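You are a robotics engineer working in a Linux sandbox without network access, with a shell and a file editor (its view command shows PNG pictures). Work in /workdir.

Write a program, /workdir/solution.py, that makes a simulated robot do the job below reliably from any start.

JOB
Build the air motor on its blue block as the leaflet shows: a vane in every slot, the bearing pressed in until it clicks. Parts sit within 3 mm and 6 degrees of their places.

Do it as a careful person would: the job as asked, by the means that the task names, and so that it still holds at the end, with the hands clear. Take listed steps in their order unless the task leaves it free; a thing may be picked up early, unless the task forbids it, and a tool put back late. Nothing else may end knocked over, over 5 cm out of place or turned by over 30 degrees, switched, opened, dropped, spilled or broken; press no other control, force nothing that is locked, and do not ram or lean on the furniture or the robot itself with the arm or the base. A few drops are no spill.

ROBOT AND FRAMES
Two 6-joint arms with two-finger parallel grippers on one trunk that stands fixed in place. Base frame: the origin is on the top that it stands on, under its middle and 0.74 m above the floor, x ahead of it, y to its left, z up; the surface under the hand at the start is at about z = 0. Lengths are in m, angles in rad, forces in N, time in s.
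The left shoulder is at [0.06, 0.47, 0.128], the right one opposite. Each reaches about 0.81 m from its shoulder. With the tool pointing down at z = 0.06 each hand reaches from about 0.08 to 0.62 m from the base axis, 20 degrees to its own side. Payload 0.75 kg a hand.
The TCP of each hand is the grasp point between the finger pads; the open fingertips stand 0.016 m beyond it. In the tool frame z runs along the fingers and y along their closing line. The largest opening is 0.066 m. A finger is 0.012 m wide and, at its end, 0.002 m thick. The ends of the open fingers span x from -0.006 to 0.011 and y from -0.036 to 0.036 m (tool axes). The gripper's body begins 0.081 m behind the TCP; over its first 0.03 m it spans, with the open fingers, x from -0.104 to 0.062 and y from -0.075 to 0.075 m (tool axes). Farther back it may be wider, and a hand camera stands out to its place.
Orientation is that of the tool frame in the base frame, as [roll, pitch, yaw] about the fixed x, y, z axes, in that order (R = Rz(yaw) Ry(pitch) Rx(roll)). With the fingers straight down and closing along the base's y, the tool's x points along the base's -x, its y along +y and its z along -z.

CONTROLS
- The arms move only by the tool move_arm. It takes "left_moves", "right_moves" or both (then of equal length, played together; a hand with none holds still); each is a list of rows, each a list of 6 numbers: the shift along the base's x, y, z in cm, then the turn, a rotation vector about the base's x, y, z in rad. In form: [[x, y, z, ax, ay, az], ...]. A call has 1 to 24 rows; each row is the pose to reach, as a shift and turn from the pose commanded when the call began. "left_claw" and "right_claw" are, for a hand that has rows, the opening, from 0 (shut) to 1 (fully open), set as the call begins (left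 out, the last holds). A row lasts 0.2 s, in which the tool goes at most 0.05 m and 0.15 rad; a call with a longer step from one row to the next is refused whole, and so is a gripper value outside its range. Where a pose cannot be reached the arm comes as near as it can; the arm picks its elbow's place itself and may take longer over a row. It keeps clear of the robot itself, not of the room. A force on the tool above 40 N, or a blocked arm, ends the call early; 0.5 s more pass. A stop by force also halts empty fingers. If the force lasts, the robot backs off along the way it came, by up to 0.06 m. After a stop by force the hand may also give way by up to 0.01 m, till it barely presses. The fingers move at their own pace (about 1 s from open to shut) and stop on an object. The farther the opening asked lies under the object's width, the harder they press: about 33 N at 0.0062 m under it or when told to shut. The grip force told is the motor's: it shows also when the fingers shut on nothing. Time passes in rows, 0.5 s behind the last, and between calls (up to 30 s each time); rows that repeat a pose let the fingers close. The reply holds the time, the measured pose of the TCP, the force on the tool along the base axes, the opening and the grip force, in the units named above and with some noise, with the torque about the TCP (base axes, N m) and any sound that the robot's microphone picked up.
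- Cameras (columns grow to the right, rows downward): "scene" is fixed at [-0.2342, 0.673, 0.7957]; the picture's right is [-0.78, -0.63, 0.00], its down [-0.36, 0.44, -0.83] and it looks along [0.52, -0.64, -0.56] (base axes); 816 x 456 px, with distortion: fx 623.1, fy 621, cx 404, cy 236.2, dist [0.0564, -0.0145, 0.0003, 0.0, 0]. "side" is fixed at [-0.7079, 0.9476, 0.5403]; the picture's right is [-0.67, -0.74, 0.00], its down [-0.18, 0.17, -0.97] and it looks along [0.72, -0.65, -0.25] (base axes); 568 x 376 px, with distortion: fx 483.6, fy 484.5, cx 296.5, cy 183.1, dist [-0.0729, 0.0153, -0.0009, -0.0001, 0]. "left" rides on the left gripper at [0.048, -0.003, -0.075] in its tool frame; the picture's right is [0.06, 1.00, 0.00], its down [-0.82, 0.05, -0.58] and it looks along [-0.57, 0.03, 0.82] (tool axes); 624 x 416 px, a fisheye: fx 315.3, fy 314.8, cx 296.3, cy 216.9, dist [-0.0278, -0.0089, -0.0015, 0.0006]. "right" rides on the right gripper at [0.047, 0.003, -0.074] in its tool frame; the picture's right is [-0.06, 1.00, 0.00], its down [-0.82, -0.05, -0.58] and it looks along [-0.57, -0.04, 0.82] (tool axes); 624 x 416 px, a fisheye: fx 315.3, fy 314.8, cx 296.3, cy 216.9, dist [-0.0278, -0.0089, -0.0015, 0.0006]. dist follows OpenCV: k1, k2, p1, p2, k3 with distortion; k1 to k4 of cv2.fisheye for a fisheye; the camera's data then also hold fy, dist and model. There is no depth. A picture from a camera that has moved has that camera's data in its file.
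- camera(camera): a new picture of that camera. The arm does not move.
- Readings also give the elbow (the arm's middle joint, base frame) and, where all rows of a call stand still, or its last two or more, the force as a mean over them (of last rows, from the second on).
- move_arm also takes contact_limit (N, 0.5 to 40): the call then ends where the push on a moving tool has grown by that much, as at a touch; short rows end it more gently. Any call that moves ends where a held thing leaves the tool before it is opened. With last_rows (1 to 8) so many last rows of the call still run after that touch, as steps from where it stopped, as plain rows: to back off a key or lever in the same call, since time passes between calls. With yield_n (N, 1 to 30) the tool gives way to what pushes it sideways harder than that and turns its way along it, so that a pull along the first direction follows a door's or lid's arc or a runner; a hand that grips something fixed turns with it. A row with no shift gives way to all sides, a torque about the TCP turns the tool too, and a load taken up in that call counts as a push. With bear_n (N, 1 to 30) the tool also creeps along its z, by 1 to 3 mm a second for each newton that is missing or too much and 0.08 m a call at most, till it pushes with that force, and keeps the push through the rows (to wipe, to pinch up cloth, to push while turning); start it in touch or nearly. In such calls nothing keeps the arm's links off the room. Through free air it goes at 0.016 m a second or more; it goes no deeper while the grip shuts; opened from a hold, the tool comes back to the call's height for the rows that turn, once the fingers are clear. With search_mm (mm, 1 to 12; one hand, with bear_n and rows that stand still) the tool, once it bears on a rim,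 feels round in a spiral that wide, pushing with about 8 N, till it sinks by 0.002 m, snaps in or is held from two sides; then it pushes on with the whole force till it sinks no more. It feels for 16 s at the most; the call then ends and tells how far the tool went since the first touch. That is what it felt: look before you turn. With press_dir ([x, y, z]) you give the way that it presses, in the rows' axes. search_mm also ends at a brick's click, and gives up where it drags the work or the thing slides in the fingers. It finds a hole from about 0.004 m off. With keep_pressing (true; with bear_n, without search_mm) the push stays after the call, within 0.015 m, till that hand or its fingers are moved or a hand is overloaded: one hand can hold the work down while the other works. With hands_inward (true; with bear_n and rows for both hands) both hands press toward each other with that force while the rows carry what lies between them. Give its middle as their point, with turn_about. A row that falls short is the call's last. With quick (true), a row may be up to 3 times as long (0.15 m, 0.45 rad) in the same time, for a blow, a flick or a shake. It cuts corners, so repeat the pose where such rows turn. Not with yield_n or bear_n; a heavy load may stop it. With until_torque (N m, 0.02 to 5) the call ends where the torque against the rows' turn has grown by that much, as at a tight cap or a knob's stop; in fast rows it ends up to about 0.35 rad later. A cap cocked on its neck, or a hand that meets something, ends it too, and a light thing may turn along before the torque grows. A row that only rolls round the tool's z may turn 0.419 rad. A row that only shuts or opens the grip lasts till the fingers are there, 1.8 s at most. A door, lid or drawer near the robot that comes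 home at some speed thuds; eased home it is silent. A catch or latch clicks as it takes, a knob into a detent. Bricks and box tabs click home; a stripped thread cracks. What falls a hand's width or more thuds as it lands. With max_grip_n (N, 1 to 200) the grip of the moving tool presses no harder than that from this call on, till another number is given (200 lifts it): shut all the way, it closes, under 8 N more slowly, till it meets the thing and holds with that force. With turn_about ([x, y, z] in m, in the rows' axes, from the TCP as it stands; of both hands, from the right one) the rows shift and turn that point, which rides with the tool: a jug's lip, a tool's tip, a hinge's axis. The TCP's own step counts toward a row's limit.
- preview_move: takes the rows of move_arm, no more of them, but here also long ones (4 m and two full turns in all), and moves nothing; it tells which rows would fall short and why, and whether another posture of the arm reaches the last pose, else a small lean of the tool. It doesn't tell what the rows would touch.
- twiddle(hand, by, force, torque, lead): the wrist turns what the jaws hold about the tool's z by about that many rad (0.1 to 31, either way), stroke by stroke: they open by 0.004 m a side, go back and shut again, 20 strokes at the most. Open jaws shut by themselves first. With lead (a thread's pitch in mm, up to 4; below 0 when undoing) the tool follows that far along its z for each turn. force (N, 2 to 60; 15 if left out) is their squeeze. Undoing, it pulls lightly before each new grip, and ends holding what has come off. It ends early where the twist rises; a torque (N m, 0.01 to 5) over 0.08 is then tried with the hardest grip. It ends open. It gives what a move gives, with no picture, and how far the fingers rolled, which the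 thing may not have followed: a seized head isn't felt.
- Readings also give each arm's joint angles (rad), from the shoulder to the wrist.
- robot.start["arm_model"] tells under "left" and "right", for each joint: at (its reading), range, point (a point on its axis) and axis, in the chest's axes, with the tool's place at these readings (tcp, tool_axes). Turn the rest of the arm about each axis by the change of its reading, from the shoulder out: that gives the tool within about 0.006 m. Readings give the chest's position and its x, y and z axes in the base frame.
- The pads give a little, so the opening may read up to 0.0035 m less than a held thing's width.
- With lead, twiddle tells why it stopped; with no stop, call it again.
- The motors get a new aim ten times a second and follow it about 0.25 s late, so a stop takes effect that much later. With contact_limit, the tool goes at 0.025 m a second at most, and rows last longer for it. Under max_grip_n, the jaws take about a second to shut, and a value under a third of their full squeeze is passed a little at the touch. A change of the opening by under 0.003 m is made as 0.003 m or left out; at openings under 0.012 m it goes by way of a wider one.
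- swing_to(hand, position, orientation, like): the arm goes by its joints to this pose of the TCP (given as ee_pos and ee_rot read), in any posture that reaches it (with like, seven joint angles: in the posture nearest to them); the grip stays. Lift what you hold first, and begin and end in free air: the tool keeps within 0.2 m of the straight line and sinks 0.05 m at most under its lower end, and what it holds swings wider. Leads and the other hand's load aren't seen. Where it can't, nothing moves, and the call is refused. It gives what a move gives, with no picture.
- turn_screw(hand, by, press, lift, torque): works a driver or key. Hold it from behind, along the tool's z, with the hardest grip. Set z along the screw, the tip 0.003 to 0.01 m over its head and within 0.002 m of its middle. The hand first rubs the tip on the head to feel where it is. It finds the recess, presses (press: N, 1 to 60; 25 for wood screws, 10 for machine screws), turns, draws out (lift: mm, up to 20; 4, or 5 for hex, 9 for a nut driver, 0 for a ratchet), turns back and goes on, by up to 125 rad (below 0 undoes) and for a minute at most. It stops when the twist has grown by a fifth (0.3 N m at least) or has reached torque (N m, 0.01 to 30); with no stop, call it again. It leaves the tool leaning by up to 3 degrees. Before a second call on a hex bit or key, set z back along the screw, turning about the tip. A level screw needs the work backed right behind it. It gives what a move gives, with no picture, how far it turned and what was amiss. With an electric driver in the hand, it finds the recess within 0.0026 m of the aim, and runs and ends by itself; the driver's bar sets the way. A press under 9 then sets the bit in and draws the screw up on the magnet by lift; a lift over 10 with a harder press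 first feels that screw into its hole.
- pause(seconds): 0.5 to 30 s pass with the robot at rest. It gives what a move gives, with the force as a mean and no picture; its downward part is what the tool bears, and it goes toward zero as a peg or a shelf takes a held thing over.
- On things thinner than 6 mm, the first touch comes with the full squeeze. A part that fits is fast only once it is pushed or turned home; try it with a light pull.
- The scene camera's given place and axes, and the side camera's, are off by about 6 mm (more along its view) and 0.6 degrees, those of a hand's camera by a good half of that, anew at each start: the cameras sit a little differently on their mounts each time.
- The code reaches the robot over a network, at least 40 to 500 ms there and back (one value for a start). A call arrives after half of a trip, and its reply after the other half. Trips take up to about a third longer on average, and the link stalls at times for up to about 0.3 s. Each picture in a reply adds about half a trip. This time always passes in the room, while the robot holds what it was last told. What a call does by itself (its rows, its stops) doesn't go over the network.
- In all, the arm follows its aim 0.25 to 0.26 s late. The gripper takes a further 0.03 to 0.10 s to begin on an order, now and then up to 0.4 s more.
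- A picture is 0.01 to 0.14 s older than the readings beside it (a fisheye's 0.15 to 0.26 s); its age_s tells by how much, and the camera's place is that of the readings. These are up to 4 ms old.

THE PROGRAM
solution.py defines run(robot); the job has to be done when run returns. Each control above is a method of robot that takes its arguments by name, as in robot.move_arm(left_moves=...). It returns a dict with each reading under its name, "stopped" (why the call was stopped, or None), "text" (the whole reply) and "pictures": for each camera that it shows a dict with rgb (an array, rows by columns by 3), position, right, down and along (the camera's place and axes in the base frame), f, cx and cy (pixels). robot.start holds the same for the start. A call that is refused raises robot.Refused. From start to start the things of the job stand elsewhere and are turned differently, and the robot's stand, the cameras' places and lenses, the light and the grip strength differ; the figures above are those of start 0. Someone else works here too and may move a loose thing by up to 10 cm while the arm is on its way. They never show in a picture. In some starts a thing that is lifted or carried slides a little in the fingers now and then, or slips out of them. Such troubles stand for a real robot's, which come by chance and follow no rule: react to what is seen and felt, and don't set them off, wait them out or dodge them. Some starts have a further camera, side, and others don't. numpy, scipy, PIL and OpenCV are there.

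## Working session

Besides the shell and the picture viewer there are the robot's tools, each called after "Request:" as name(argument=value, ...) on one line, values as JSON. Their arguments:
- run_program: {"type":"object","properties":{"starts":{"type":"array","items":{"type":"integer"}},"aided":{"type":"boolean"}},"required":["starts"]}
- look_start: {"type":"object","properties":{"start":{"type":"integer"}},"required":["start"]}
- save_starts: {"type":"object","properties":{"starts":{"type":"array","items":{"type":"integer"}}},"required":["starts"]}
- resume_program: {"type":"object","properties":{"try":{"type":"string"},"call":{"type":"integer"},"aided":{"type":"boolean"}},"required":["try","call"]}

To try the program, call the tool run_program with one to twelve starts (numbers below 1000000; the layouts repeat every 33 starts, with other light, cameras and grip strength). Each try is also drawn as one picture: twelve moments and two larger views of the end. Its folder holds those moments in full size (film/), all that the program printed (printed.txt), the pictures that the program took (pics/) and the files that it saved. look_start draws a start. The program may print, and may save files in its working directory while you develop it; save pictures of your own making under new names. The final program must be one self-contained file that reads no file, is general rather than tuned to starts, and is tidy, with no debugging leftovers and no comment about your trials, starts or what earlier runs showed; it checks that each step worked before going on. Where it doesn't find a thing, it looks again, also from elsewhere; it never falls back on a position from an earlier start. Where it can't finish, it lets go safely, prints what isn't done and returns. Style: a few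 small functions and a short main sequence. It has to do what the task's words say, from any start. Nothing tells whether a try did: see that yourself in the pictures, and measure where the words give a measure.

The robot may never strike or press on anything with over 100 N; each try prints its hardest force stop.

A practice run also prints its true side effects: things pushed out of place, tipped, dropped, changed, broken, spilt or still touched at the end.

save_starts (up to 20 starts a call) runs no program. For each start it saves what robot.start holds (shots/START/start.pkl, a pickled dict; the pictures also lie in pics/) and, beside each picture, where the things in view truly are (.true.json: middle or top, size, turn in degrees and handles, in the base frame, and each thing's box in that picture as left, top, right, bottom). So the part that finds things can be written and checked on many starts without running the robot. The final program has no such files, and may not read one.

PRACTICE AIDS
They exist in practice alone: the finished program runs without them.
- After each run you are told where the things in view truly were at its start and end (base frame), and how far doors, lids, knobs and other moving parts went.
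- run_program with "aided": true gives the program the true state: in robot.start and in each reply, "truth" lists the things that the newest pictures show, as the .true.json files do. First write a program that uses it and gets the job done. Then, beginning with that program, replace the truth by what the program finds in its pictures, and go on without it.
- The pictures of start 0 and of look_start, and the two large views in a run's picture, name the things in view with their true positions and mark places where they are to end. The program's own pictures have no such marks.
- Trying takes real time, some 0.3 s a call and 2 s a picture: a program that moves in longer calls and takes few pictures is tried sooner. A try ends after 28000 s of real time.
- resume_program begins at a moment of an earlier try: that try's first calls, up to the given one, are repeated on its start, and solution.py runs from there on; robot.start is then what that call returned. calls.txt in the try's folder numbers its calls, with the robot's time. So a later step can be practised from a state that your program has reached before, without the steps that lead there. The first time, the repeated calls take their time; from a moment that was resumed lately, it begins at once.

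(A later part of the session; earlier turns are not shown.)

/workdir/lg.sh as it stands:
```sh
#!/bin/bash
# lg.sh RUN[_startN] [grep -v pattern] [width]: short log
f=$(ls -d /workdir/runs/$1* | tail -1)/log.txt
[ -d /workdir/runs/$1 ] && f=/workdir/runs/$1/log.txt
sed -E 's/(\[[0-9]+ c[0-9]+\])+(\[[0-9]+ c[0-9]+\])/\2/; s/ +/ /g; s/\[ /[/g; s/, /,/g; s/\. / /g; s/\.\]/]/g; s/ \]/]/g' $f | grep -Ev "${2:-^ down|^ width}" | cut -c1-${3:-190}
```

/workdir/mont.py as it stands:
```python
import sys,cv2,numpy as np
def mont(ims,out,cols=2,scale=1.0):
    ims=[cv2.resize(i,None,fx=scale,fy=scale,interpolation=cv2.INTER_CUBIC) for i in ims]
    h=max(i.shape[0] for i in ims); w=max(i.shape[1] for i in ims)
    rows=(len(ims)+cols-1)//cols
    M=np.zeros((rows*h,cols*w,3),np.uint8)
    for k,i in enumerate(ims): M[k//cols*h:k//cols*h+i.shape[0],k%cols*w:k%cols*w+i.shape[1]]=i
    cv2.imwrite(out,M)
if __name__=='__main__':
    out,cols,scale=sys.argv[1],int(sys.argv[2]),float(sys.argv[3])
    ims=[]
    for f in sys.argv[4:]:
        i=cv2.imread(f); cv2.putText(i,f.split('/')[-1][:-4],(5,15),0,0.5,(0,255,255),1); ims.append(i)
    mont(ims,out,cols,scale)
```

```bash
cd /workdir; cat dev_hooks.py; ./lg.sh 039_start5 '^ down|calibrate|^ spot|^seek|overview' 200 | tail -70
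```

```text
# ---- dev hooks
import pickle, os, base64, zlib
np.set_printoptions(precision=2, suppress=True, linewidth=200)
_adjust = adjust
DEV = dict(n=0, calls=0)
def adjust(picture, things, frames, cov, reaches):
    x, P, counts = _adjust(picture, things, frames, cov, reaches)
    if DEV.get('quiet'): return x, P, counts
    im = cv2.resize(picture.rgb[..., ::-1].astype(np.uint8), None, fx=2, fy=2, interpolation=cv2.INTER_CUBIC)
    o = np.vstack(list(map(placed, frames(x), visible_outlines(things, frames(x)))))
    found, normal, seen, ok = picture.edges(o, 2.5)
    uv = picture.pixels(o[:, :3]); good = ok & (np.abs(np.sum((uv - found) * normal, 1)) < .9)
    for u, s, g in zip(uv, seen, good):
        if s: cv2.circle(im, tuple(int(v) for v in np.round((u + .5) * 2 - .5)), 1, (0, 255, 0) if g else (0, 0, 255), -1)
    DEV['n'] += 1
    cv2.putText(im, '%d c%d' % (DEV['n'], DEV['calls']), (330, 20), 0, .6, (0, 255, 255), 1)
    cv2.imwrite('ov%03d.jpg' % DEV['n'], im, [cv2.IMWRITE_JPEG_QUALITY, 85])
    print('[%d c%d]' % (DEV['n'], DEV['calls']), end='')
    return x, P, counts
class Counting:
    def __init__(s, robot): note_truth(robot.start.get('truth', [])); s.r = robot; s.start = robot.start; s.Refused = robot.Refused
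    def __getattr__(s, name):
        f = getattr(s.r, name)
        def call(*a, **k):
            DEV['calls'] += 1
            import time; t0 = time.time(); out = f(*a, **k); DEV[name] = DEV.get(name, 0) + time.time() - t0
            if out.get('stopped'): print('STOPPED', out['stopped'])
            if 'truth' in out: note_truth(out['truth'])
            for l in out.get('text', '').split('\n'):
                if any(w in l.lower() for w in ('click', 'thud', 'sound', 'crack', 'heard')): print('SOUND', l[:200])
            return out
        return call
    def __reduce__(s): return (int, ())
def truth(robot, name):
    return [t for t in robot.start['truth'] if t['name'] == name]
def true_flat(t, z=0): return flat(t['centre'][0], t['centre'][1], np.radians(t['yaw']), z)
class _P(pickle.Pickler):
    def persistent_id(s, o):
        if isinstance(o, Counting): return 'robot'
        if callable(o) and globals().get(getattr(o, '__name__', '')) is o: return 'g:' + o.__name__
class _U(pickle.Unpickler):
    def persistent_load(s, k): return s.robot if k == 'robot' else globals()[k[2:]]
def checkpoint(tag, state):
    _P(open('state_%s.pkl' % tag, 'wb')).dump((state, DEV['calls'])); print('CHECKPOINT', tag, 'call', DEV['calls'])
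def restore(robot, run, tag):
    import glob
    u = _U(open(sorted(glob.glob('/workdir/runs/%s*/state_%s.pkl' % (run, tag)))[-1], 'rb')); u.robot = robot
    state, DEV['calls'] = u.load(); return state
_log = open('log.txt', 'w', buffering=1)
_print = print
def print(*a, **k): _print(*a, **k, file=_log)
def aided_bench(robot):
    b = Bench(robot)
    for t, name in ((b.block, 'motor bench block'), (b.cylinder, 'motor cylinder'), (b.rotor, 'motor rotor'), (b.plate, 'front end plate'), (b.bearing, 'ball bearing'), (b.holder, 'vane holder'), (b.leaflet, 'air motor leaflet'), (b.stand, 'dowel pin')):
        t.put(None, true_flat(truth(robot, name)[0]), LYING * [5, 5, 1, 1, 1, 2])
    b.stand.at = b.stand.at @ pose((-.038, 0, 0))
    return b
def said(arm): return [l for l in arm.reply['text'].split('\n') if not l.startswith(('left', 'chest', 'right', 'time'))]
def tell(*names):
    return [(x['name'].split()[-1], [round(v * 1e3) for v in x['centre']], x['yaw'], x['tilt']) for x in DEV.get('truth', []) if any(x['name'].endswith(n) for n in names) and x['centre'][2] > 0.035]

_track, _follow_slide = track, follow_slide
def follow_slide(arm, picture, things, margin):
    DEV['quiet'] = True
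    _follow_slide(arm, picture, things, margin)
    DEV['quiet'] = False
    keep = [(t.seen, t.fitting) for t in things]; covs = [t.cov for t in things]
    for t in things: t.cov = np.eye(6) * 1e-12
    arm.fit(picture, things, (2.5,))
    for t, c, k in zip(things, covs, keep): t.cov = c; t.seen, t.fitting = k
def track(arm, things, *a):
    _P(open('tr_%03d.pkl' % (DEV['calls'] + 1), 'wb')).dump((dict(arm=arm, things=things, args=a), DEV['calls']))
    return _track(arm, things, *a)


NAMES = dict(block='motor bench block', cylinder='motor cylinder', rotor='motor rotor', bearing='ball bearing', leaflet='air motor leaflet', pin='dowel pin', vane='rotor vane')
NAMES.update({'front plate': 'front end plate', 'vane holder': 'vane holder', 'pin stand': 'rotor holder'})
LAST = {}
def note_truth(T):
    DEV['truth'] = T
    for t in T:
        old = LAST.get(t['name'])
        if old and t['name'] != 'rotor vane' and max(old['centre'][2], t['centre'][2]) < .044 and abs(old['centre'][2] - t['centre'][2]) < .003 and np.linalg.norm(np.subtract(old['centre'], t['centre'])) > .008:
            print('MOVED', t['name'], old['centre'], old['yaw'], '->', t['centre'], t['yaw'], t['tilt'])
        LAST[t['name']] = t
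def near_truth(thing, at):
    t = LAST.get(NAMES.get(thing.name))
    return round(1e3 * float(np.linalg.norm(at[:2, 3] - t['centre'][:2]))) if t else None
def off_truth(thing):
    t = LAST.get(NAMES.get(thing.name))
    return t and 'true-off %s %.0f' % (np.round(1e3 * (thing.pose[:2, 3] - t['centre'][:2])), np.degrees(wrap(yaw_of(thing.pose) - np.radians(t['yaw']))))
def held_truth(part):
    c = apply(part.pose, [0, 0, part.height / 2]); T = [t for t in DEV.get('truth', []) if t['name'] == NAMES.get(part.name)]
    t = T and min(T, key=lambda t: np.linalg.norm(c - t['centre']))
    return t and 'true %s tilt %d' % (np.round(1e3 * (t['centre'] - c)), t['tilt'])
def in_motor():
    B = LAST.get('motor bench block')
    if not B: return [[]]
    rel = lambda t: apply(inverse(true_flat(B)), t['centre']) * 1e3
    inside = [t for t in DEV.get('truth', []) if t is not B and np.linalg.norm(rel(t)[:2]) < 35]
    return ['%s %s %d/%d' % (t['name'].split()[-1][:3], np.round(rel(t)).astype(int), np.degrees(wrap(np.radians(t['yaw'] - B['yaw']))), t['tilt']) for t in inside if t['name'] != 'rotor vane'] + [
        sorted((round(rel(t)[2]), round(float(np.hypot(*rel(t)[:2])), 1), t['tilt']) for t in inside if t['name'] == 'rotor vane')]
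def small(views):
    import copy
    out = [(p, copy.copy(q)) for p, q in views]
    for _, q in out: q.rgb, q.mask = q.rgb.astype(np.uint8), q.mask.astype(np.uint8)
    return out
def film(bench):
    cv2.imwrite('trouble%d.jpg' % DEV['calls'], np.asarray(bench.robot.camera(camera='scene')['pictures']['scene']['rgb'])[..., ::-1])
    print('  truth', [(t['name'].split()[-1], np.round(np.array(t['centre']) * 1e3).astype(int).tolist(), t['tilt']) for t in DEV.get('truth', [])])
def refresh(b):
    class R: start = pickle.load(open('/workdir/shots/0/start.pkl', 'rb'))
    fresh = Bench(R)
    for t, f in zip(b.things, fresh.things):
        for k, v in vars(f).items():
            if k not in ('parent', 'at', 'cov') and (k != 'mark' or t is not b.block): setattr(t, k, v)
    return b
_attempt, _Bench, _run = attempt, Bench, run
def attempt(bench, step):
    DEV['step'] = DEV.get('step', -1) + 1
    if DEV['step'] < FROM[1] or DEV['step'] > UNTIL: return
    checkpoint('s%d' % DEV['step'], dict(bench=bench)); print('STEP', step.__name__)
    return _attempt(bench, step)
def run(robot):
    import time, traceback
    robot, t0 = Counting(robot), time.time()
    if FROM[0]:
        b = refresh(restore(robot, FROM[0], 's%d' % FROM[1])['bench'])
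        globals()['Bench'] = lambda robot: globals().update(Bench=_Bench) or b
    try: _run(robot)
    except Exception: print(traceback.format_exc())
    print('END', DEV['calls'], round(time.time() - t0), 'cam', round(DEV.get('camera', 0)), 'move', round(DEV.get('move_arm', 0)), 'cpu', round(time.process_time()), in_motor())
 slides cylinder [0.8,0.71,0.71,0.23,0.71,0.7]
[48 c187] peek cylinder 116 86 [0.02 -0.04 -0.1 1 1.26] true [1 3 -1] tilt 2 (46,46,array([0.09,25.19,87.79]))
[49 c189] settle cylinder [0.7 0.1 8.4 5.5 4.2] [(75,68),(38,33),(116,87)]
[50 c191] settle cylinder [0.9 -0.3 0.9 5 -5.3] [(74,66),(33,28),(116,83)]
[51 c193] settle cylinder [-0.4 -0 -1.9 4 2.2] [(75,66),(30,28),(116,81)]
[52 c195] settle cylinder [-1.2 0.3 -2.1 4.1 -3.9] [(74,67),(28,26),(116,83)]
[53 c197] settle cylinder [0.8 -0.1 -1.5 2.5 1.8] [(74,70),(30,26),(116,84)]
[54 c199] settle cylinder [-0.7 1.1 -2.8 5.1 2.9] [(74,68),(26,25),(116,82)]
[55 c201] settle cylinder [-0.8 0.5 0.2 3.3 -3.7] [(75,69),(30,28),(116,85)]
[56 c203] settle cylinder [1.6 -0.3 2.8 4.1 -1.4] [(75,71),(35,35),(116,87)]
[57 c205] settle cylinder [-0.3 1.2 -2.4 3.6 2.7] [(74,69),(26,25),(116,80)]
TROUBLE set_cylinder the hand does not settle
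 truth [('block',[303,3,17],0),('cylinder',[303,3,114],0),('pin',[285,-14,53],0),('rotor',[156,-25,42],0),('vane',[205,-273,28],0),('vane',[222,-305,28],0),('vane',[239,-337,28],0),('vane',[255,-369,2
[58 c210] spot block 0.55 163 82 [-0.17 -0.78] true-off [-1 -3] -0
[59 c210] spot block 0.27 159 33 [-22 26] true-off [-23 23] 3
[60 c210] spot block 0.21 160 12 [29 -4] true-off [28 -7] 31
[61 c212] spot block 0.49 168 84 [0.31 -0.88] true-off [-1 -4] -0
[62 c212] spot block 0.27 168 14 [32 -4] true-off [31 -7] -59
[63 c212] spot block 0.26 168 30 [-16 29] true-off [-17 26] -90
[64 c214] spot block 0.55 168 81 [-0.2 0.07] true-off [-1 -3] -0
[65 c214] spot block 0.26 168 15 [-40 77] true-off [-41 74] 73
[66 c214] spot block 0.25 168 33 [35 32] true-off [34 29] 3
CHECKPOINT views248 call 248
[67 c252] spot block 0.48 150 63 [-1 -1] true-off [-2 -5] -0
[68 c252] spot block 0.16 139 8 [-25 -22] true-off [-26 -26] 56
[69 c252] spot block 0.11 150 22 [-22 23] true-off [-23 19] 7
[70 c254] spot block 0.17 154 11 [-25 23] true-off [-83 -44] -103
[71 c254] spot block 0.15 143 13 [11 -25] true-off [-47 -92] -167
[72 c254] spot block 0.11 135 12 [-25 -10] true-off [-83 -77] -62
[73 c257] spot block 0.18 133 10 [-25 -19] true-off [44 -90] 7
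[74 c257] spot block 0.17 152 7 [23 23] true-off [92 -48] 17
[75 c257] spot block 0.12 159 9 [-7 20] true-off [62 -51] -93
[76 c261] spot block 0.19 168 20 [8 -1] true-off [-302 3] -14
[77 c261] spot block 0.12 168 6 [-19 17] true-off [-329 21] 48
[78 c261] spot block 0.03 168 14 [-25 -25] true-off [-335 -21] 52
CHECKPOINT views304 call 304
[79 c309] spot block 0.45 150 74 [-1.47 -0.63] true-off [-0 -4] -0
[80 c309] spot block 0.13 149 23 [-22 23] true-off [-21 20] -177
[81 c309] spot block 0.13 138 5 [-25 -22] true-off [-24 -25] -103
[82 c311] spot block 0.25 154 54 [20 17] true-off [-3 -7] -0
[83 c311] spot block 0.19 145 20 [-16 -10] true-off [-39 -34] -4
[84 c311] spot block 0.11 160 6 [-10 23] true-off [-33 -1] -86
[85 c315] spot block 0.22 168 21 [11 -4] true-off [-311 28] -21
[86 c315] spot block 0.04 168 7 [-19 -13] true-off [-341 19] -42
[87 c315] spot block 0.04 168 14 [-4 23] true-off [-326 55] -14
TROUBLE set_cylinder the block cannot be found
 truth [('block',[303,3,17],0),('cylinder',[0,-89,149],35),('pin',[285,-14,53],1),('rotor',[156,-25,42],0),('vane',[205,-273,28],0),('vane',[222,-305,28],0),('vane',[239,-337,28],0),('vane',[255,-369,
Traceback (most recent call last):
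 File "solution.py",line 1469,in run
 try: _run(robot)
 ~~~~^^^^^^^
 File "solution.py",line 1332,in run
 attempt(bench,step)
 ~~~~~~~^^^^^^^^^^^^^
 File "solution.py",line 1462,in attempt
 return _attempt(bench,step)
 File "solution.py",line 1317,in attempt
 return step(bench)
 File "solution.py",line 1228,in set_cylinder
 arm,_ = install(bench,bench.cylinder,bench.block,[up(0.031)],stops,(0.35,0.35,2,15,10))
 ~~~~~~~^^^^^^^^^^^^^^^^^^^^^^^^^^^^^^^^^^^^^^^^^^^^^^^^^^^^^^^^^^^^^^^^^^^^^^^^^^^^^^^^^
 File "solution.py",line 1125,in install
 locate(bench,bench.block if part.held else part.base)
 ~~~~~~^^^^^^^^^^^^^^^^^^^^^^^^^^^^^^^^^^^^^^^^^^^^^^^^
 File "solution.py",line 768,in locate
 arm = bench.nearest(thing.pose[:3,3])
 ~~~~~~~~~~^^^^^^^
TypeError: 'NoneType' object is not subscriptable

END 316 912 cam 110 move 780 cpu 24 ['pin [-1 25 53] -179/1',[]]
```

```bash
cd /workdir; ./lg.sh 039_start5 '^ down|calibrate|spot|^seek|overview' 200 | head -48 | tail -36
```

```text
[27 c132] round [-1.16 -0.75 -1.04 2.7 8] [(77,75),(45,39)]
 width 0.0026 32.3
[28 c135] held 39 36 [-0.05 -0.05 -0.03 5.16 0.39] true [-2 2 0] tilt 1
[29 c138] peek pin 39 37 [-0.04 0.07 -0.1 1.43 0.02] true [0 1 -1] tilt 1 
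[30 c141] settle pin [0.7 1.8 8.1 4.7 -0.8] [(96,90),(39,34)]
[31 c143] settle pin [0.4 -0.5 -0.6 4.5 1.7] [(85,74),(39,36)]
[32 c145] lower pin 8.5 [0.2 0.1 0.4 4.4 0.3] 1.0 [(83,67),(30,27)] true [1 1 -1] tilt 1
 push [0.1 0.01 8.88 4.38 0.34] [0.6,-2.5,4.9] pin [0 25 61] -179/1
[33 c147] push [0.24 0.09 8.44 4.34 4.28] [3.4,-6.0,11.0] pin [-1 25 61] -179/1
[34 c149] push [0.22 0.15 7.09 3.56 -1.1] [1.2,-1.1,8.2] pin [-1 25 60] -179/1
[35 c151] push [0.29 0.15 6.59 3.79 -3.03] [1.9,-4.8,11.4] pin [-1 25 59] -179/0
[36 c153] push [0.25 0.19 6.29 6.28 1.05] [1.4,-3.8,11.8] pin [-1 25 59] -179/0
[37 c155] push [0.51 0.13 6.2 2.68 3.98] [-8.6,18.8,4.6] pin [-1 25 59] -179/1
[38 c157] push [0.26 0.27 0.08 4.3 1.65] [6.5,-14.3,14.1] pin [-1 25 53] -179/0
[40 c163] placed pin [0.2 0.06 0.6 6.14 -0] [(132,122),(47,40)] ['pin [-1 25 53] -179/0',[]]
CHECKPOINT s4 call 163
STEP set_cylinder
plan cylinder right 1.23 lean 0.15 [1.5 0.14 2.06 -0.14 0.82 0.94] [1.11 0.56 1.27 -0.01 1.13 0.18]
[43 c174] settle cylinder [-0.7 -2.2 11.9 15.5 0.7] [(134,101)]
[44 c176] settle cylinder [1.6 0.5 -1.1 5.6 2.3] [(134,103)]
[45 c178] settle cylinder [-0.4 1 0.9 0.5 -2.1] [(134,105)]
[46 c181] round [0.04 0.81 -0.64 1.47 4.74] [(126,92)]
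 width 0.057 32.6
 slides cylinder [0.85,0.77,0.77,0.22,0.78,0.77]
[47 c184] held 116 93 [0.06 -0.19 0.07 6.06 1.26] true [2 1 0] tilt 0
 slides cylinder [0.8,0.71,0.71,0.23,0.71,0.7]
[48 c187] peek cylinder 116 86 [0.02 -0.04 -0.1 1 1.26] true [1 3 -1] tilt 2 (46,46,array([0.09,25.19,87.79]))
[49 c189] settle cylinder [0.7 0.1 8.4 5.5 4.2] [(75,68),(38,33),(116,87)]
[50 c191] settle cylinder [0.9 -0.3 0.9 5 -5.3] [(74,66),(33,28),(116,83)]
[51 c193] settle cylinder [-0.4 -0 -1.9 4 2.2] [(75,66),(30,28),(116,81)]
[52 c195] settle cylinder [-1.2 0.3 -2.1 4.1 -3.9] [(74,67),(28,26),(116,83)]
[53 c197] settle cylinder [0.8 -0.1 -1.5 2.5 1.8] [(74,70),(30,26),(116,84)]
[54 c199] settle cylinder [-0.7 1.1 -2.8 5.1 2.9] [(74,68),(26,25),(116,82)]
[55 c201] settle cylinder [-0.8 0.5 0.2 3.3 -3.7] [(75,69),(30,28),(116,85)]
[56 c203] settle cylinder [1.6 -0.3 2.8 4.1 -1.4] [(75,71),(35,35),(116,87)]
[57 c205] settle cylinder [-0.3 1.2 -2.4 3.6 2.7] [(74,69),(26,25),(116,80)]
```

```bash
cd /workdir; ./lg.sh 039_start19 '^ down|calibrate|spot|^seek|overview|push' 200 | grep -n '' | sed -n '10,75p'
```

```text
10:plan pin left 0.58 lean 0.15 [-1.17 -0.19 2.45 -0.07 0.75 0.2] [-0.83 0.7 1.06 0.09 1.48 -2.18]
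11:[25 c132] settle pin [-1.1 -1 11.8 3.2 1.9] [(42,42),(45,33)]
12:[26 c134] settle pin [0.1 -0.2 -0.1 3.1 -9.1] [(39,39),(45,40)]
13:[27 c137] round [0.16 -1.72 -0.84 7.11 -4.6] [(30,30),(45,34)]
14: width 0.0027 33.2
15:[28 c140] held 39 39 [-0.33 -0.11 -0.12 7.98 0.49] true [-1 -2 0] tilt 0
16:[29 c144] peek pin 39 38 [0.06 0.21 -0.09 3.46 -1.01] true [0 -1 -1] tilt 3 
17:[30 c147] settle pin [0.6 -0.5 7.6 4.5 1.4] [(91,88),(39,27)]
18: slides pin [0.81,0.8,0.79,0.47,0.77,0.74]
19:[31 c149] settle pin [-0.4 -0 -0.3 2.5 -4] [(83,76),(39,22)]
20:[32 c151] lower pin 8.5 [0.5 0.3 0.3 2.7 -2.2] 1.2 [(81,69),(30,23)] true [-0 -1 -1] tilt 0
21:[45 c179] placed pin [0.19 -0.19 -1.16 17.28 -0.04] [(131,120),(45,36)] ['pin [0 26 51] -120/1',[]]
22:CHECKPOINT s4 call 179
23:STEP set_cylinder
24:plan cylinder right 3.07 lean 0.6 [0.6 0.06 2.31 0.95 0.47 -1.46] [1.01 0.93 0.7 0.03 0.93 -0.01]
25:[48 c190] settle cylinder [4.9 1 10.6 17.2 30.5] [(130,107)]
26:[49 c192] settle cylinder [0.5 0.8 -1 3.6 3] [(134,104)]
27:[50 c195] round [0.61 1.61 -0.33 4.5 -0.07] [(134,84)]
28: width 0.057 32.7
29: slides cylinder [0.7,0.64,0.6,0.24,0.44,0.6]
30:[51 c198] held 116 75 [-0.3 -0.49 -0.08 8.23 -8.62] true [-2 -1 1] tilt 1
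31: slides cylinder [0.7,0.67,0.67,0.24,0.41,0.67]
32:[52 c202] peek cylinder 116 74 [-0.01 -0.08 -0 2.61 -1.65] true [-1 -1 -2] tilt 1 (45,45,array([-0.6 ,26 ,86.02]))
33:Traceback (most recent call last):
34: File "solution.py",line 1469,in run
35: try: _run(robot)
36: ~~~~^^^^^^^
37: File "solution.py",line 1332,in run
38: attempt(bench,step)
39: ~~~~~~~^^^^^^^^^^^^^
40: File "solution.py",line 1462,in attempt
41: return _attempt(bench,step)
42: File "solution.py",line 1317,in attempt
43: return step(bench)
44: File "solution.py",line 1228,in set_cylinder
45: arm,_ = install(bench,bench.cylinder,bench.block,[up(0.031)],stops,(0.35,0.35,2,15,10))
46: ~~~~~~~^^^^^^^^^^^^^^^^^^^^^^^^^^^^^^^^^^^^^^^^^^^^^^^^^^^^^^^^^^^^^^^^^^^^^^^^^^^^^^^^^
47: File "solution.py",line 1132,in install
48: insert(arm,part,parent,home,stops,tolerance)
49: ~~~~~~^^^^^^^^^^^^^^^^^^^^^^^^^^^^^^^^^^^^^^^^^^^
50: File "solution.py",line 1095,in insert
51: arm.travel(place(stops[0] + 0.01) @ inverse(part.at))
52: ~~~~~~~~~~^^^^^^^^^^^^^^^^^^^^^^^^^^^^^^^^^^^^^^^^^^^
53: File "solution.py",line 662,in travel
54: if not self.follow([*([] if near else self.route(way[0])),*way]):
55: ~~~~~~~~~~^^^^^^^^
56: File "solution.py",line 647,in route
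57: for q in np.linspace(a,b,2 + int(np.abs(b - a)[:5].max() / 0.12))]
58: ~~~^^^^^^^^^^^^^^^^^^^^^^^^^^^^^^^^
59:ValueError: cannot convert float NaN to integer
60:
61:END 202 521 cam 72 move 432 cpu 18 ['pin [0 26 51] -120/1',[]]
```

```bash
cd /workdir; ./lg.sh 039_start20 '^ down|calibrate|spot|^seek|overview|push|settle|width|slides|round' 210 | grep -n '' | sed -n '10,140p'
```

```text
10:plan pin right 1.89 lean 0.6 [1.29 0.95 0.78 -0.03 0.83 -0.08] [1.03 0.14 2.1 -0.81 0.96 1.84]
11:[31 c145] held 48 44 [0.17 0.13 0.03 7.17 1.64] true [-2 -3 -1] tilt 1
12:[32 c149] peek pin 49 44 [-0.01 0.16 -0.11 4.63 1.97] true [-2 -4 -1] tilt 2 
13:[35 c155] lower pin 8.5 [-0.1 -0.1 1.7 0.7 -1.2] 2.3 [(102,74),(40,34)] true [-3 -4 -1] tilt 0
14:[47 c181] placed pin [-0.32 0.18 -0.32 5.42 0.07] [(100,92),(34,34)] ['pin [1 24 52] 148/1',[]]
15:CHECKPOINT s4 call 181
16:STEP set_cylinder
17:plan cylinder right 2.15 lean 0.45 [1.17 0.85 0.91 -0.28 0.99 0.49] [0.8 0.01 2.19 -0.52 0.65 0.95]
18:[53 c205] held 115 81 [-0.03 -0.16 0.06 4.26 9.46] true [-2 -3 0] tilt 2
19:[54 c209] peek cylinder 115 83 [0.04 -0.03 -0 2.19 2.41] true [-3 -4 -2] tilt 0 (45,42,array([0.29,24.08,86.87]))
20:[59 c219] lower cylinder 53.0 [0.2 -0.2 -0.3 3.3 1.1] 1.5 [(76,74),(30,29),(115,74)] true [-2 -4 -1] tilt 0
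21:[60 c221] lower cylinder 46.0 [-0.5 0.2 -0 4.6 -2] 0.1 [(73,72),(24,21),(115,82)] true [-3 -4 -0] tilt 0
22:[61 c223] lower cylinder 37.0 [0.4 0 0.2 3.6 6] 0.4 [(73,69),(18,16),(115,80)] true [-3 -5 -1] tilt 0
23:[62 c225] lower cylinder 27.0 [-0.1 0.2 0.6 2.5 2.5] 0.1 [(75,66),(10,8),(115,81)] true [-3 -4 -0] tilt 0
24:[63 c227] lower cylinder 17.0 [-0.1 -0 0.1 2.9 -0.3] 1.0 [(73,58),(3,2),(115,80)] true [-3 -4 -1] tilt 0
25:[64 c229] lower cylinder 8.0 [0.1 -0.1 0.2 4.7 0.6] 1.4 [(67,53),(10,9),(112,69)] true [-3 -4 -1] tilt 0
26:[65 c231] lower cylinder 2.0 [0.4 -0.3 -0.9 1.4 1.5] 0.4 [(61,46),(13,13),(93,53)] true [-3 -4 -1] tilt 0
27:[66 c233] lower cylinder -3.0 [0.6 -0.5 2.3 4.5 -0.4] 6.0 [(62,47),(15,15),(92,48)] true [-3 -4 0] tilt 0
28:[68 c239] placed cylinder [0.11 0.01 -0.77 0.12 -4.95] [(52,48),(15,11),(112,81)] ['cyl [0 0 53] 0/0','pin [0 25 52] 148/0',[]]
29:CHECKPOINT s5 call 239
30:STEP set_rotor
31:plan rotor right 1.15 lean 0.0 [1.42 0.46 1.42 -0.06 1.28 0.02] [0.65 0.16 1.8 -0.06 1.19 0.48]
32:[73 c255] held 83 63 [0.63 -0.08 0.44 8.06 1.73] true [0 -3 -0] tilt 1
33:[74 c259] peek rotor 82 61 [-0.05 0.01 0.25 0.93 -0.56] true [-2 -4 -4] tilt 0 
34:[77 c265] lower rotor 49.0 [-0.6 0.1 -0.3 4.9 -2.6] 0.8 [(72,70),(15,15),(77,62),(82,58)] true [-1 -4 -3] tilt 0
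35:[78 c267] lower rotor 41.0 [-0.6 0.7 0.6 2.4 0.8] -0.4 [(72,71),(15,15),(77,66),(62,42)] true [-2 -4 -3] tilt 0
36:[79 c269] lower rotor 31.0 [-0.2 0.1 -0.3 4 1.4] -0.4 [(73,73),(15,15),(78,67),(58,36)] true [-1 -4 -3] tilt 0
37:[80 c271] lower rotor 21.0 [0.5 -1.5 0.3 3.3 1.6] 0.9 [(74,74),(15,15),(78,69),(56,34)] true [-2 -3 -3] tilt 0
38:[81 c273] lower rotor 14.0 [-0.8 0.2 0 0.8 1.4] -0.2 [(70,69),(15,14),(78,71),(54,33)] true [-2 -4 -4] tilt 0
39:[82 c275] lower rotor 8.0 [-0.3 -1 -0.2 1.6 1.4] 0.6 [(71,71),(15,15),(84,74),(52,32)] true [-1 -4 -4] tilt 0
40:[83 c277] lower rotor 2.0 [-0.3 -0.7 -0.1 3.7 1.5] 1.1 [(71,71),(15,14),(83,65),(50,30)] true [-2 -4 -3] tilt 0
41:[84 c279] lower rotor -3.0 [-0.5 -0.3 4.8 0.6 0.7] 14.8 [(70,70),(15,14),(83,63),(50,34)] true [-2 -5 -3] tilt 0
42:[86 c285] placed rotor [0.09 0.1 0.33 0.23 7.22] [(83,77),(15,14),(114,93),(96,88)] ['cyl [0 0 53] 0/0','pin [0 25 52] 148/0','rot [0 0 61] -59/0',[]]
43:CHECKPOINT s6 call 285
44:STEP set_vane
45: slot costs [4.65 inf inf inf inf inf 4.94 inf 4.57 inf 4.64 inf] [0,1,2,3,4,5,6,7,8,9,10,11]
46:plan vane right 4.58 lean 0.75 [1.97 -0.03 2.48 -0.55 1.35 2.65] [1.04 -0.05 2.24 -1.02 0.87 1.73]
47:[91 c301] held 45 43 [-1.32 0.16 0.22 23.3 -2.55] true [-1 -3 -0] tilt 1
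48:[92 c306] peek vane 44 44 [-0.56 -0.03 -0.31 8.96 0.97] true [-3 -5 -2] tilt 1 
49:[98 c318] lower vane 41.0 [0.8 -0.2 -0.1 4.3 -2.7] 0.9 [(46,42),(15,15),(107,68),(79,55),(29,27)] true [-3 -5 -1] tilt 3
50:[99 c320] AGAIN
51:[100 c323] peek vane 49 45 [-12.77 -0.16 2.35 252.52 3.35] true [-7 -10 8] tilt 2 
52:[105 c334] lower vane 41.0 [-0 -0 -0.8 1.9 -1.9] -0.3 [(63,51),(15,13),(105,66),(81,50),(33,32)] true [-5 -8 10] tilt 16
53:[106 c336] lower vane 32.0 [-0.2 -0.4 0.7 3.2 4.3] 5.6 [(69,53),(15,13),(100,65),(76,48),(27,22)] true [-5 -8 10] tilt 16
54:[107 c340] ends [-5.5 -5.5 -5.5 -5.5 -5.5 16.5] [(93,11.7,39)]
55:CHECKPOINT s7 call 340
56:STEP set_vane
57: slot costs [2.26 4.49 2.64 4.09 4.1 4.21 2.56 6.9 2.17 4.76 2.04 5.55] [0,1,2,3,4,5,6,7,8,9]
58:plan vane right 2.13 lean 0.3 [1.59 -0.22 2.48 -0.37 1.06 2.18] [0.81 0 2.01 -0.35 0.99 1.04]
59:[112 c355] held 41 41 [-1.02 0.34 0.07 21.89 -0.35] true [-2 -4 -0] tilt 0
60:[113 c359] peek vane 41 41 [-0.12 0.01 -0.02 2.41 -3.05] true [-3 -4 -1] tilt 0 
61:[116 c365] lower vane 41.0 [0 -0.1 -0 4.6 0.2] -0.6 [(61,61),(15,15),(82,60),(56,31),(26,20)] true [-3 -4 -1] tilt 1
62:[117 c367] lower vane 32.0 [0.2 0.1 -0.8 4 -1.3] 0.2 [(69,63),(15,15),(75,56),(42,27),(17,14)] true [-3 -4 -1] tilt 1
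63:[118 c371] ends [20.1 -5.5 -5.5 -5.5 14.1 16.9] [(52,14.1,0),(77,19.2,90)]
64:CHECKPOINT s8 call 371
65:STEP set_vane
66: slot costs [2.16 2.1 2.53 2.46 3.72 3.66 2.43 2.36 2.06 1.99 1.95 1.88] [0,1,2,3,4,5,6,7]
67:plan vane right 2.09 lean 0.3 [1.05 -0.16 2.42 0.31 0.96 -1.89] [0.47 0.12 1.85 0.26 1.19 -1.67]
68:[123 c386] held 41 41 [0.67 -0.22 -0.04 16.96 -1.46] true [-2 -4 -0] tilt 1
69:[124 c389] peek vane 41 41 [0.03 -0.06 -0.05 1.34 -2.82] true [-2 -5 -1] tilt 1 
70:[128 c397] lower vane 41.0 [1.3 -1.6 5.6 7.2 -3.9] 13.1 [(76,62),(0,0),(83,46),(68,39),(41,19)] true [-2 -5 -0] tilt 1
71: AGAIN
72:[129 c400] peek vane 41 41 [-0.11 -0 0.07 3.05 -0.59] true [-2 -5 -1] tilt 2 
73:[132 c406] lower vane 41.0 [0.9 -1.4 5.8 10.4 1.1] 14.6 [(76,61),(0,0),(83,46),(67,41),(41,20)] true [-2 -5 -0] tilt 1
74: AGAIN
75:[133 c409] peek vane 41 41 [-0.15 0.01 0.05 4.12 -0.73] true [-2 -4 -2] tilt 1 
76:[140 c423] AGAIN
77:[141 c426] peek vane 45 43 [5.28 -1.28 -0.36 107.89 14.85] true [-2 -9 11] tilt 4 
78:[145 c434] lower vane 41.0 [-0.6 -0.7 -0.6 0.9 -0.8] 0.0 [(80,65),(0,0),(77,49),(57,38),(30,20)] true [-2 -7 12] tilt 10
79:[146 c436] lower vane 32.0 [0.2 -0.6 2 3.6 -0.3] 10.0 [(79,70),(0,0),(76,42),(49,33),(23,13)] true [1 -9 -11] tilt 89
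80:[147 c440] ends [18.5 -5.5 -5.5 -5.5 13.7 17.3] [(52,14.1,0),(77,19.2,90)]
81:CHECKPOINT s9 call 440
82:STEP set_vane
83: slot costs [2.05 1.99 2.43 2.38 3.75 3.69 2.5 2.45 2.1 2.05 1.88 1.83] [2,3,4,5,6,7]
84:plan vane right 2.38 lean 0.15 [1.18 -0.08 2.3 0.13 0.94 -1.66] [0.59 0.24 1.66 0.03 1.37 -2.5]
85:[152 c455] held 39 39 [0.71 -0.18 -0.02 14.13 -6.15] true [-2 -3 -0] tilt 1
86:[153 c459] peek vane 39 32 [0.14 -0.03 -0.08 3.24 -5.45] true [-3 -4 -1] tilt 1 
87:[159 c471] AGAIN
88:[160 c474] peek vane 39 39 [6.25 0.66 -0.99 136.16 -17.39] true [-4 -4 -0] tilt 8 
89:[163 c480] lower vane 41.0 [0.8 0.2 -0.1 2.6 3.5] 0.4 [(62,57),(15,14),(110,83),(96,55),(16,9)] true [-3 -4 1] tilt 0
90:[164 c482] lower vane 32.0 [1.6 -0.3 -0.2 6.1 8] 0.3 [(60,56),(15,12),(103,80),(95,58),(7,6)] true [-4 -4 1] tilt 0
91:[165 c486] ends [19.3 12.9 -5.5 -5.5 14.1 16.1] [(52,13.2,0),(52,14.1,0),(77,19.2,90)]
92:CHECKPOINT s10 call 486
93:STEP set_vane
94: slot costs [2.1 2.06 2.48 2.43 3.8 3.8 2.36 2.31 1.97 1.93 1.87 1.82] [4,5,6,7]
95:plan vane right 2.31 lean 0.3 [1.07 0.04 2.18 0.3 0.99 -1.86] [0.83 0.22 1.71 -0.34 1.36 2.05]
96:[170 c501] held 41 41 [0.87 -0.36 0.11 16.87 -0.91] true [-2 -4 -1] tilt 1
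97:[171 c505] peek vane 41 41 [0.23 -0.11 -0.01 5.92 -2.67] true [-2 -4 -1] tilt 1 
98:[176 c515] lower vane 41.0 [-0.4 -0.5 1.1 2 0.1] 1.5 [(70,54),(15,14),(80,52),(55,45),(27,26)] true [-2 -4 -1] tilt 1
99:[177 c517] lower vane 32.0 [0.8 -0.6 -1.3 2.1 -5.8] 1.3 [(66,51),(7,7),(74,46),(47,40),(17,15)] true [-2 -4 -1] tilt 1
100:[178 c521] ends [19.7 -5.5 14.5 -5.5 13.3 -5.5] [(52,13.2,0),(52,13.6,0),(52,14.1,0),(77,19.2,90)]
101:CHECKPOINT s11 call 521
102:STEP set_vane
103: slot costs [2.09 2.04 2.42 2.37 3.67 3.62 2.31 2.25 1.96 1.9 1.87 1.82] [6,7]
104:plan vane right 2.25 lean 0.3 [1.07 0.15 2.03 0.3 1.02 -1.84] [0.84 0.22 1.71 -0.34 1.36 2.05]
105:[183 c537] held 42 42 [0.54 -0.45 -0.26 20.98 -1.67] true [-2 -4 1] tilt 1
106:[184 c540] peek vane 43 42 [0.08 -0.06 -0.08 2.19 -5.33] true [-3 -4 -2] tilt 1 
107:[187 c546] lower vane 41.0 [0.9 0.2 1.1 6.1 2.3] -0.1 [(57,55),(15,14),(110,69),(93,68),(17,16)] true [-2 -5 -2] tilt 1
108:[188 c548] lower vane 32.0 [0.9 0 -0.5 2.9 8.2] 0.1 [(54,52),(7,6),(104,67),(90,61),(7,6)] true [-2 -4 -1] tilt 1
109:[189 c552] ends [18.1 13.3 13.3 -5.5 12.9 16.9] [(52,13.0,0),(52,13.6,0),(52,14.1,0),(52,14.1,0),(77,19.2,90)]
110:[190 c554] ends [18.1 12.9 13.3 13.3 13.7 16.5] [(52,13.0,0),(52,13.6,0),(52,14.1,0),(52,14.1,0),(77,19.2,90)]
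111:CHECKPOINT s12 call 554
112:STEP tuck_vanes_in
113:[192 c557] ends [18.5 12.9 13.3 13.3 14.1 16.1] [(52,13.0,0),(52,13.6,0),(52,14.1,0),(52,14.1,0),(77,19.2,90)]
114:[193 c559] ends [18.1 12.9 12.9 13.7 13.7 16.1] [(52,13.0,0),(52,13.6,0),(52,14.1,0),(52,14.1,0),(77,19.2,90)]
115:[194 c561] ends [19.3 13.7 13.7 14.1 14.5 15.7] [(52,13.0,0),(52,13.6,0),(52,14.1,0),(52,14.1,0),(77,19.2,90)]
116:plan rotor right 1.29 lean 0.0 [0.67 0.16 1.81 -0.06 1.19 -1.08] [0.66 0.16 1.8 -0.06 1.2 -0.04]
117: turned -1.05 [-0.77 0.32 -0.06 4.56 3.52] [-8.5,-5.3,-3.3]
118:[198 c576] rotor yaw 1.0 ['cyl [0 0 53] 0/0','pin [1 24 52] 148/0','rot [0 0 61] -119/0',[(52,14.3,0),(52,15.0,0),(52,15.1,0),(52,15.2,0),(77,17.1,90)]]
119:[199 c577] ends [20.1 18.1 14.1 14.1 14.5 -5.5] [(52,14.3,0),(52,15.0,0),(52,15.1,0),(52,15.2,0),(77,17.1,90)]
120:[200 c579] ends [20.1 16.5 13.7 14.5 14.5 -5.5] [(52,14.3,0),(52,15.0,0),(52,15.1,0),(52,15.2,0),(77,17.1,90)]
121:[201 c581] ends [20.1 18.5 13.7 14.5 14.5 -5.5] [(52,14.3,0),(52,15.0,0),(52,15.1,0),(52,15.2,0),(77,17.1,90)]
122:TROUBLE tuck_vanes_in a slot is empty
123: truth [('block',[363,-245,17],0),('cylinder',[363,-245,53],0),('pin',[344,-230,52],0),('rotor',[363,-245,61],0),('vane',[372,-233,52],0),('vane',[378,-247,52],0),('vane',[369,-258,52],0),('vane',[381,-295,36],
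124:[207 c593] ends [20.1 18.1 14.1 14.5 14.5 -5.5] [(52,14.3,0),(52,15.0,0),(52,15.1,0),(52,15.2,0),(77,17.1,90)]
125:[208 c595] ends [20.1 16.9 12.1 13.7 14.5 -5.5] [(52,14.3,0),(52,15.0,0),(52,15.1,0),(52,15.2,0),(77,17.1,90)]
126:[209 c597] ends [20.1 18.5 -5.5 14.1 14.1 -5.5] [(52,14.3,0),(52,15.0,0),(52,15.1,0),(52,15.2,0),(77,17.1,90)]
127:TROUBLE tuck_vanes_in a slot is empty
128: truth [('block',[363,-245,17],0),('cylinder',[363,-245,53],0),('pin',[344,-230,52],0),('rotor',[363,-245,61],0),('vane',[372,-233,52],0),('vane',[378,-247,52],0),('vane',[369,-258,52],0),('vane',[381,-295,36],
129:[211 c605] ends [20.1 18.1 13.3 13.7 14.5 -5.5] [(52,14.3,0),(52,15.0,0),(52,15.1,0),(52,15.2,0),(77,17.1,90)]
130:[212 c607] ends [20.1 16.9 13.7 14.1 14.5 -5.5] [(52,14.3,0),(52,15.0,0),(52,15.1,0),(52,15.2,0),(77,17.1,90)]
131:[213 c609] ends [20.1 18.9 13.7 14.1 14.1 -5.5] [(52,14.3,0),(52,15.0,0),(52,15.1,0),(52,15.2,0),(77,17.1,90)]
132:TROUBLE tuck_vanes_in a slot is empty
133: truth [('block',[363,-245,17],0),('cylinder',[363,-245,53],0),('pin',[344,-230,52],0),('rotor',[363,-245,61],0),('vane',[372,-233,52],0),('vane',[378,-247,52],0),('vane',[369,-258,52],0),('vane',[381,-295,36],
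134:[215 c617] ends [20.1 17.3 12.9 14.5 14.1 -5.5] [(52,14.3,0),(52,15.0,0),(52,15.1,0),(52,15.2,0),(77,17.1,90)]
135:[216 c619] ends [20.1 16.9 13.3 14.1 14.5 -5.5] [(52,14.3,0),(52,15.0,0),(52,15.1,0),(52,15.2,0),(77,17.1,90)]
136:[217 c621] ends [20.1 18.5 13.3 14.9 14.5 -5.5] [(52,14.3,0),(52,15.0,0),(52,15.1,0),(52,15.2,0),(77,17.1,90)]
137:TROUBLE tuck_vanes_in a slot is empty
138: truth [('block',[363,-245,17],0),('cylinder',[363,-245,53],0),('pin',[344,-230,52],0),('rotor',[363,-245,61],0),('vane',[372,-233,52],0),('vane',[378,-247,52],0),('vane',[369,-258,52],0),('vane',[381,-295,36],
139:Stopped,as a slot is empty Not done: tuck vanes in,set plate,set bearing,press bearing
140:END 628 1463 cam 220 move 1175 cpu 70 ['cyl [0 0 53] 0/0','pin [1 24 52] 148/0','rot [0 0 61] -119/0',[(52,14.3,0),(52,15.0,0),(52,15.1,0),(52,15.2,0),(77,17.1,90)]]
```

```bash
cd /workdir; cat ov.py | head -30; python ov.py 039_start20 3 0.8 300,150,950,650 97 98 99 100 105 106; ./lg.sh 039_start20 'xxx' 200 | grep -n '' | sed -n '/c306/,/c340/p'
```

```text
import sys,cv2,glob
from mont import mont
import os
if os.path.exists('v/a.png'): os.remove('v/a.png')
run=sorted(glob.glob('runs/'+sys.argv[1]+'*'))[-1]; cols=int(sys.argv[2]); sc=float(sys.argv[3])
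x0,y0,x1,y1=(300,0,900,620) if not sys.argv[4].startswith('c') else map(int,sys.argv.pop(4)[1:].split(','))
ims=[]
for n in sys.argv[4:]:
    im=cv2.imread(f'{run}/ov{int(n):03d}.jpg')[y0:y1,x0:x1].copy(); cv2.putText(im,n,(5,im.shape[0]-8),0,.8,(0,255,255),2); ims.append(im)
mont(ims,'v/a.png',cols,sc)
132:[92 c306] peek vane 44 44 [-0.56 -0.03 -0.31 8.96 0.97] true [-3 -5 -2] tilt 1 
133:[93 c308] settle vane [-1 -2.5 9.3 1.8 11.1] [(34,34),(15,13),(105,69),(94,55),(44,44)]
134:[94 c310] settle vane [1.4 1.7 -0.1 5.3 -8.7] [(41,41),(15,14),(107,64),(88,53),(44,39)]
135:[95 c312] settle vane [-1.5 -0.7 0.8 2.1 9.2] [(39,39),(15,12),(107,64),(92,57),(44,39)]
136:[96 c314] settle vane [0.8 0.7 -0.2 2.2 -5.3] [(42,41),(15,14),(107,62),(88,50),(44,37)]
137:[97 c316] settle vane [0.6 -0.1 0.1 3.6 -0.2] [(41,40),(15,12),(107,61),(89,56),(44,39)]
138:[98 c318] lower vane 41.0 [0.8 -0.2 -0.1 4.3 -2.7] 0.9 [(46,42),(15,15),(107,68),(79,55),(29,27)] true [-3 -5 -1] tilt 3
139: slides vane [0.78,0.76,0.67,0.81,0.7,0.79]
140:[99 c320] AGAIN
141: slides vane [0.63,0.58,0.53,0.41,0.52,0.85]
142:[100 c323] peek vane 49 45 [-12.77 -0.16 2.35 252.52 3.35] true [-7 -10 8] tilt 2 
143:[101 c326] settle vane [0.4 -0.9 10.3 3.6 5.1] [(54,52),(15,15),(107,68),(93,65),(49,45)]
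144:[102 c328] settle vane [-0.5 -1.7 0.7 3.7 4.9] [(55,51),(15,14),(106,64),(93,54),(49,40)]
145:[103 c330] settle vane [0.5 2.6 -0.5 2.5 -6.7] [(57,52),(15,15),(105,63),(93,58),(49,48)]
146:[104 c332] settle vane [-0 0 0.5 3.7 -0.2] [(55,51),(15,14),(105,65),(94,60),(49,43)]
147:[105 c334] lower vane 41.0 [-0 -0 -0.8 1.9 -1.9] -0.3 [(63,51),(15,13),(105,66),(81,50),(33,32)] true [-5 -8 10] tilt 16
148:[106 c336] lower vane 32.0 [-0.2 -0.4 0.7 3.2 4.3] 5.6 [(69,53),(15,13),(100,65),(76,48),(27,22)] true [-5 -8 10] tilt 16
149:[107 c340] ends [-5.5 -5.5 -5.5 -5.5 -5.5 16.5] [(93,11.7,39)]Traceback (most recent call last):
  File "/workdir/ov.py", line 9, in <module>
    im=cv2.imread(f'{run}/ov{int(n):03d}.jpg')[y0:y1,x0:x1].copy(); cv2.putText(im,n,(5,im.shape[0]-8),0,.8,(0,255,255),2); ims.append(im)
                             ~~~^^^
ValueError: invalid literal for int() with base 10: '300,150,950,650'
```

View /workdir/v/a.png

```text
The path /workdir/v/a.png does not exist. Please provide a valid path.
```

```bash
cd /workdir; python ov.py 039_start20 3 0.9 c350,200,850,700 97 98 99 100 105 106
```

```text
(no output)
```

View /workdir/v/a.png

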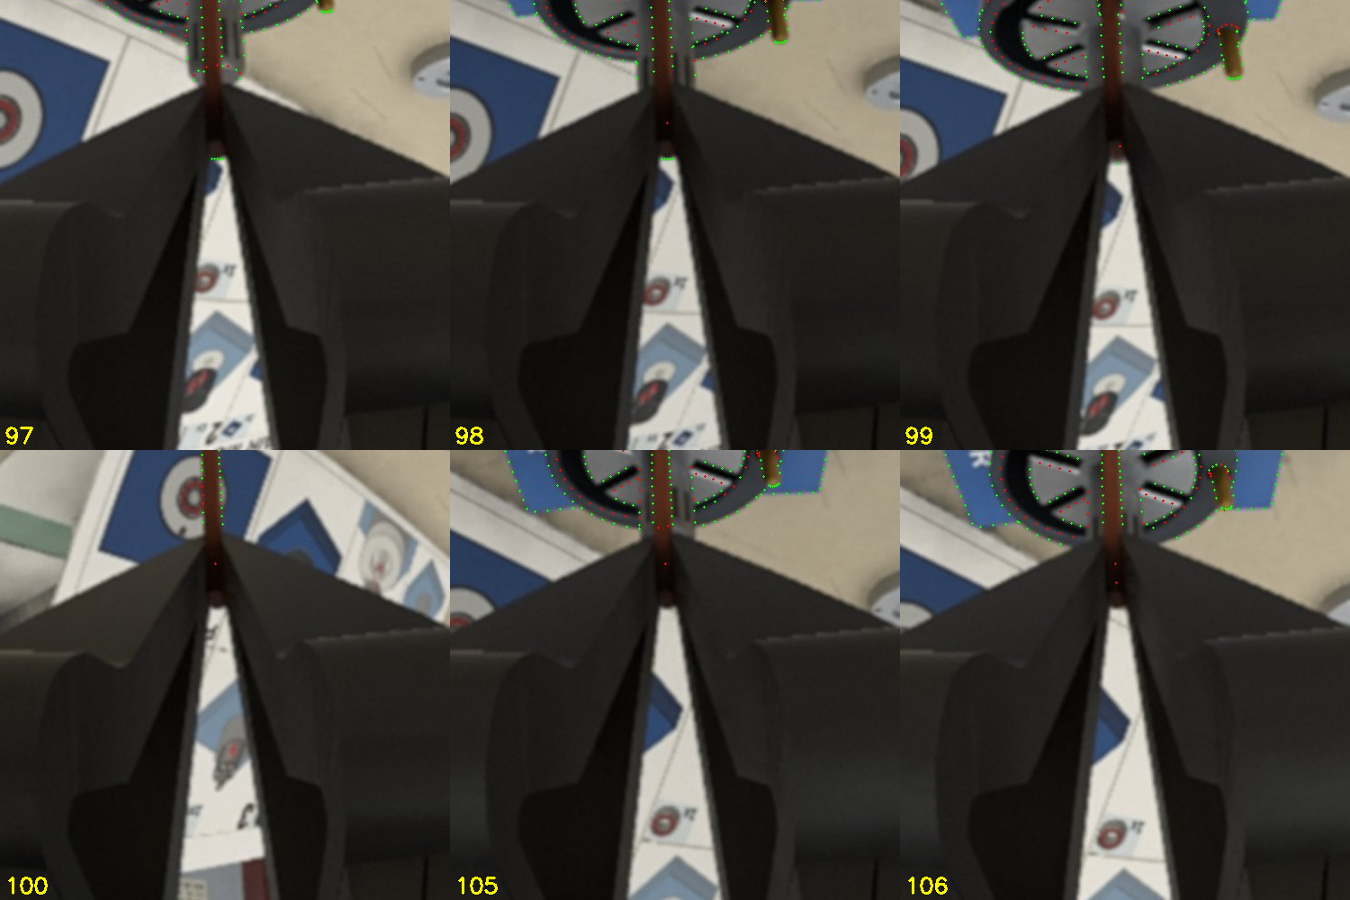

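```bash
cd /workdir; python ov.py 039_start20 4 1.2 c440,0,700,400 92 97 99 100 113 124 141 160
```

```text
(no output)
```

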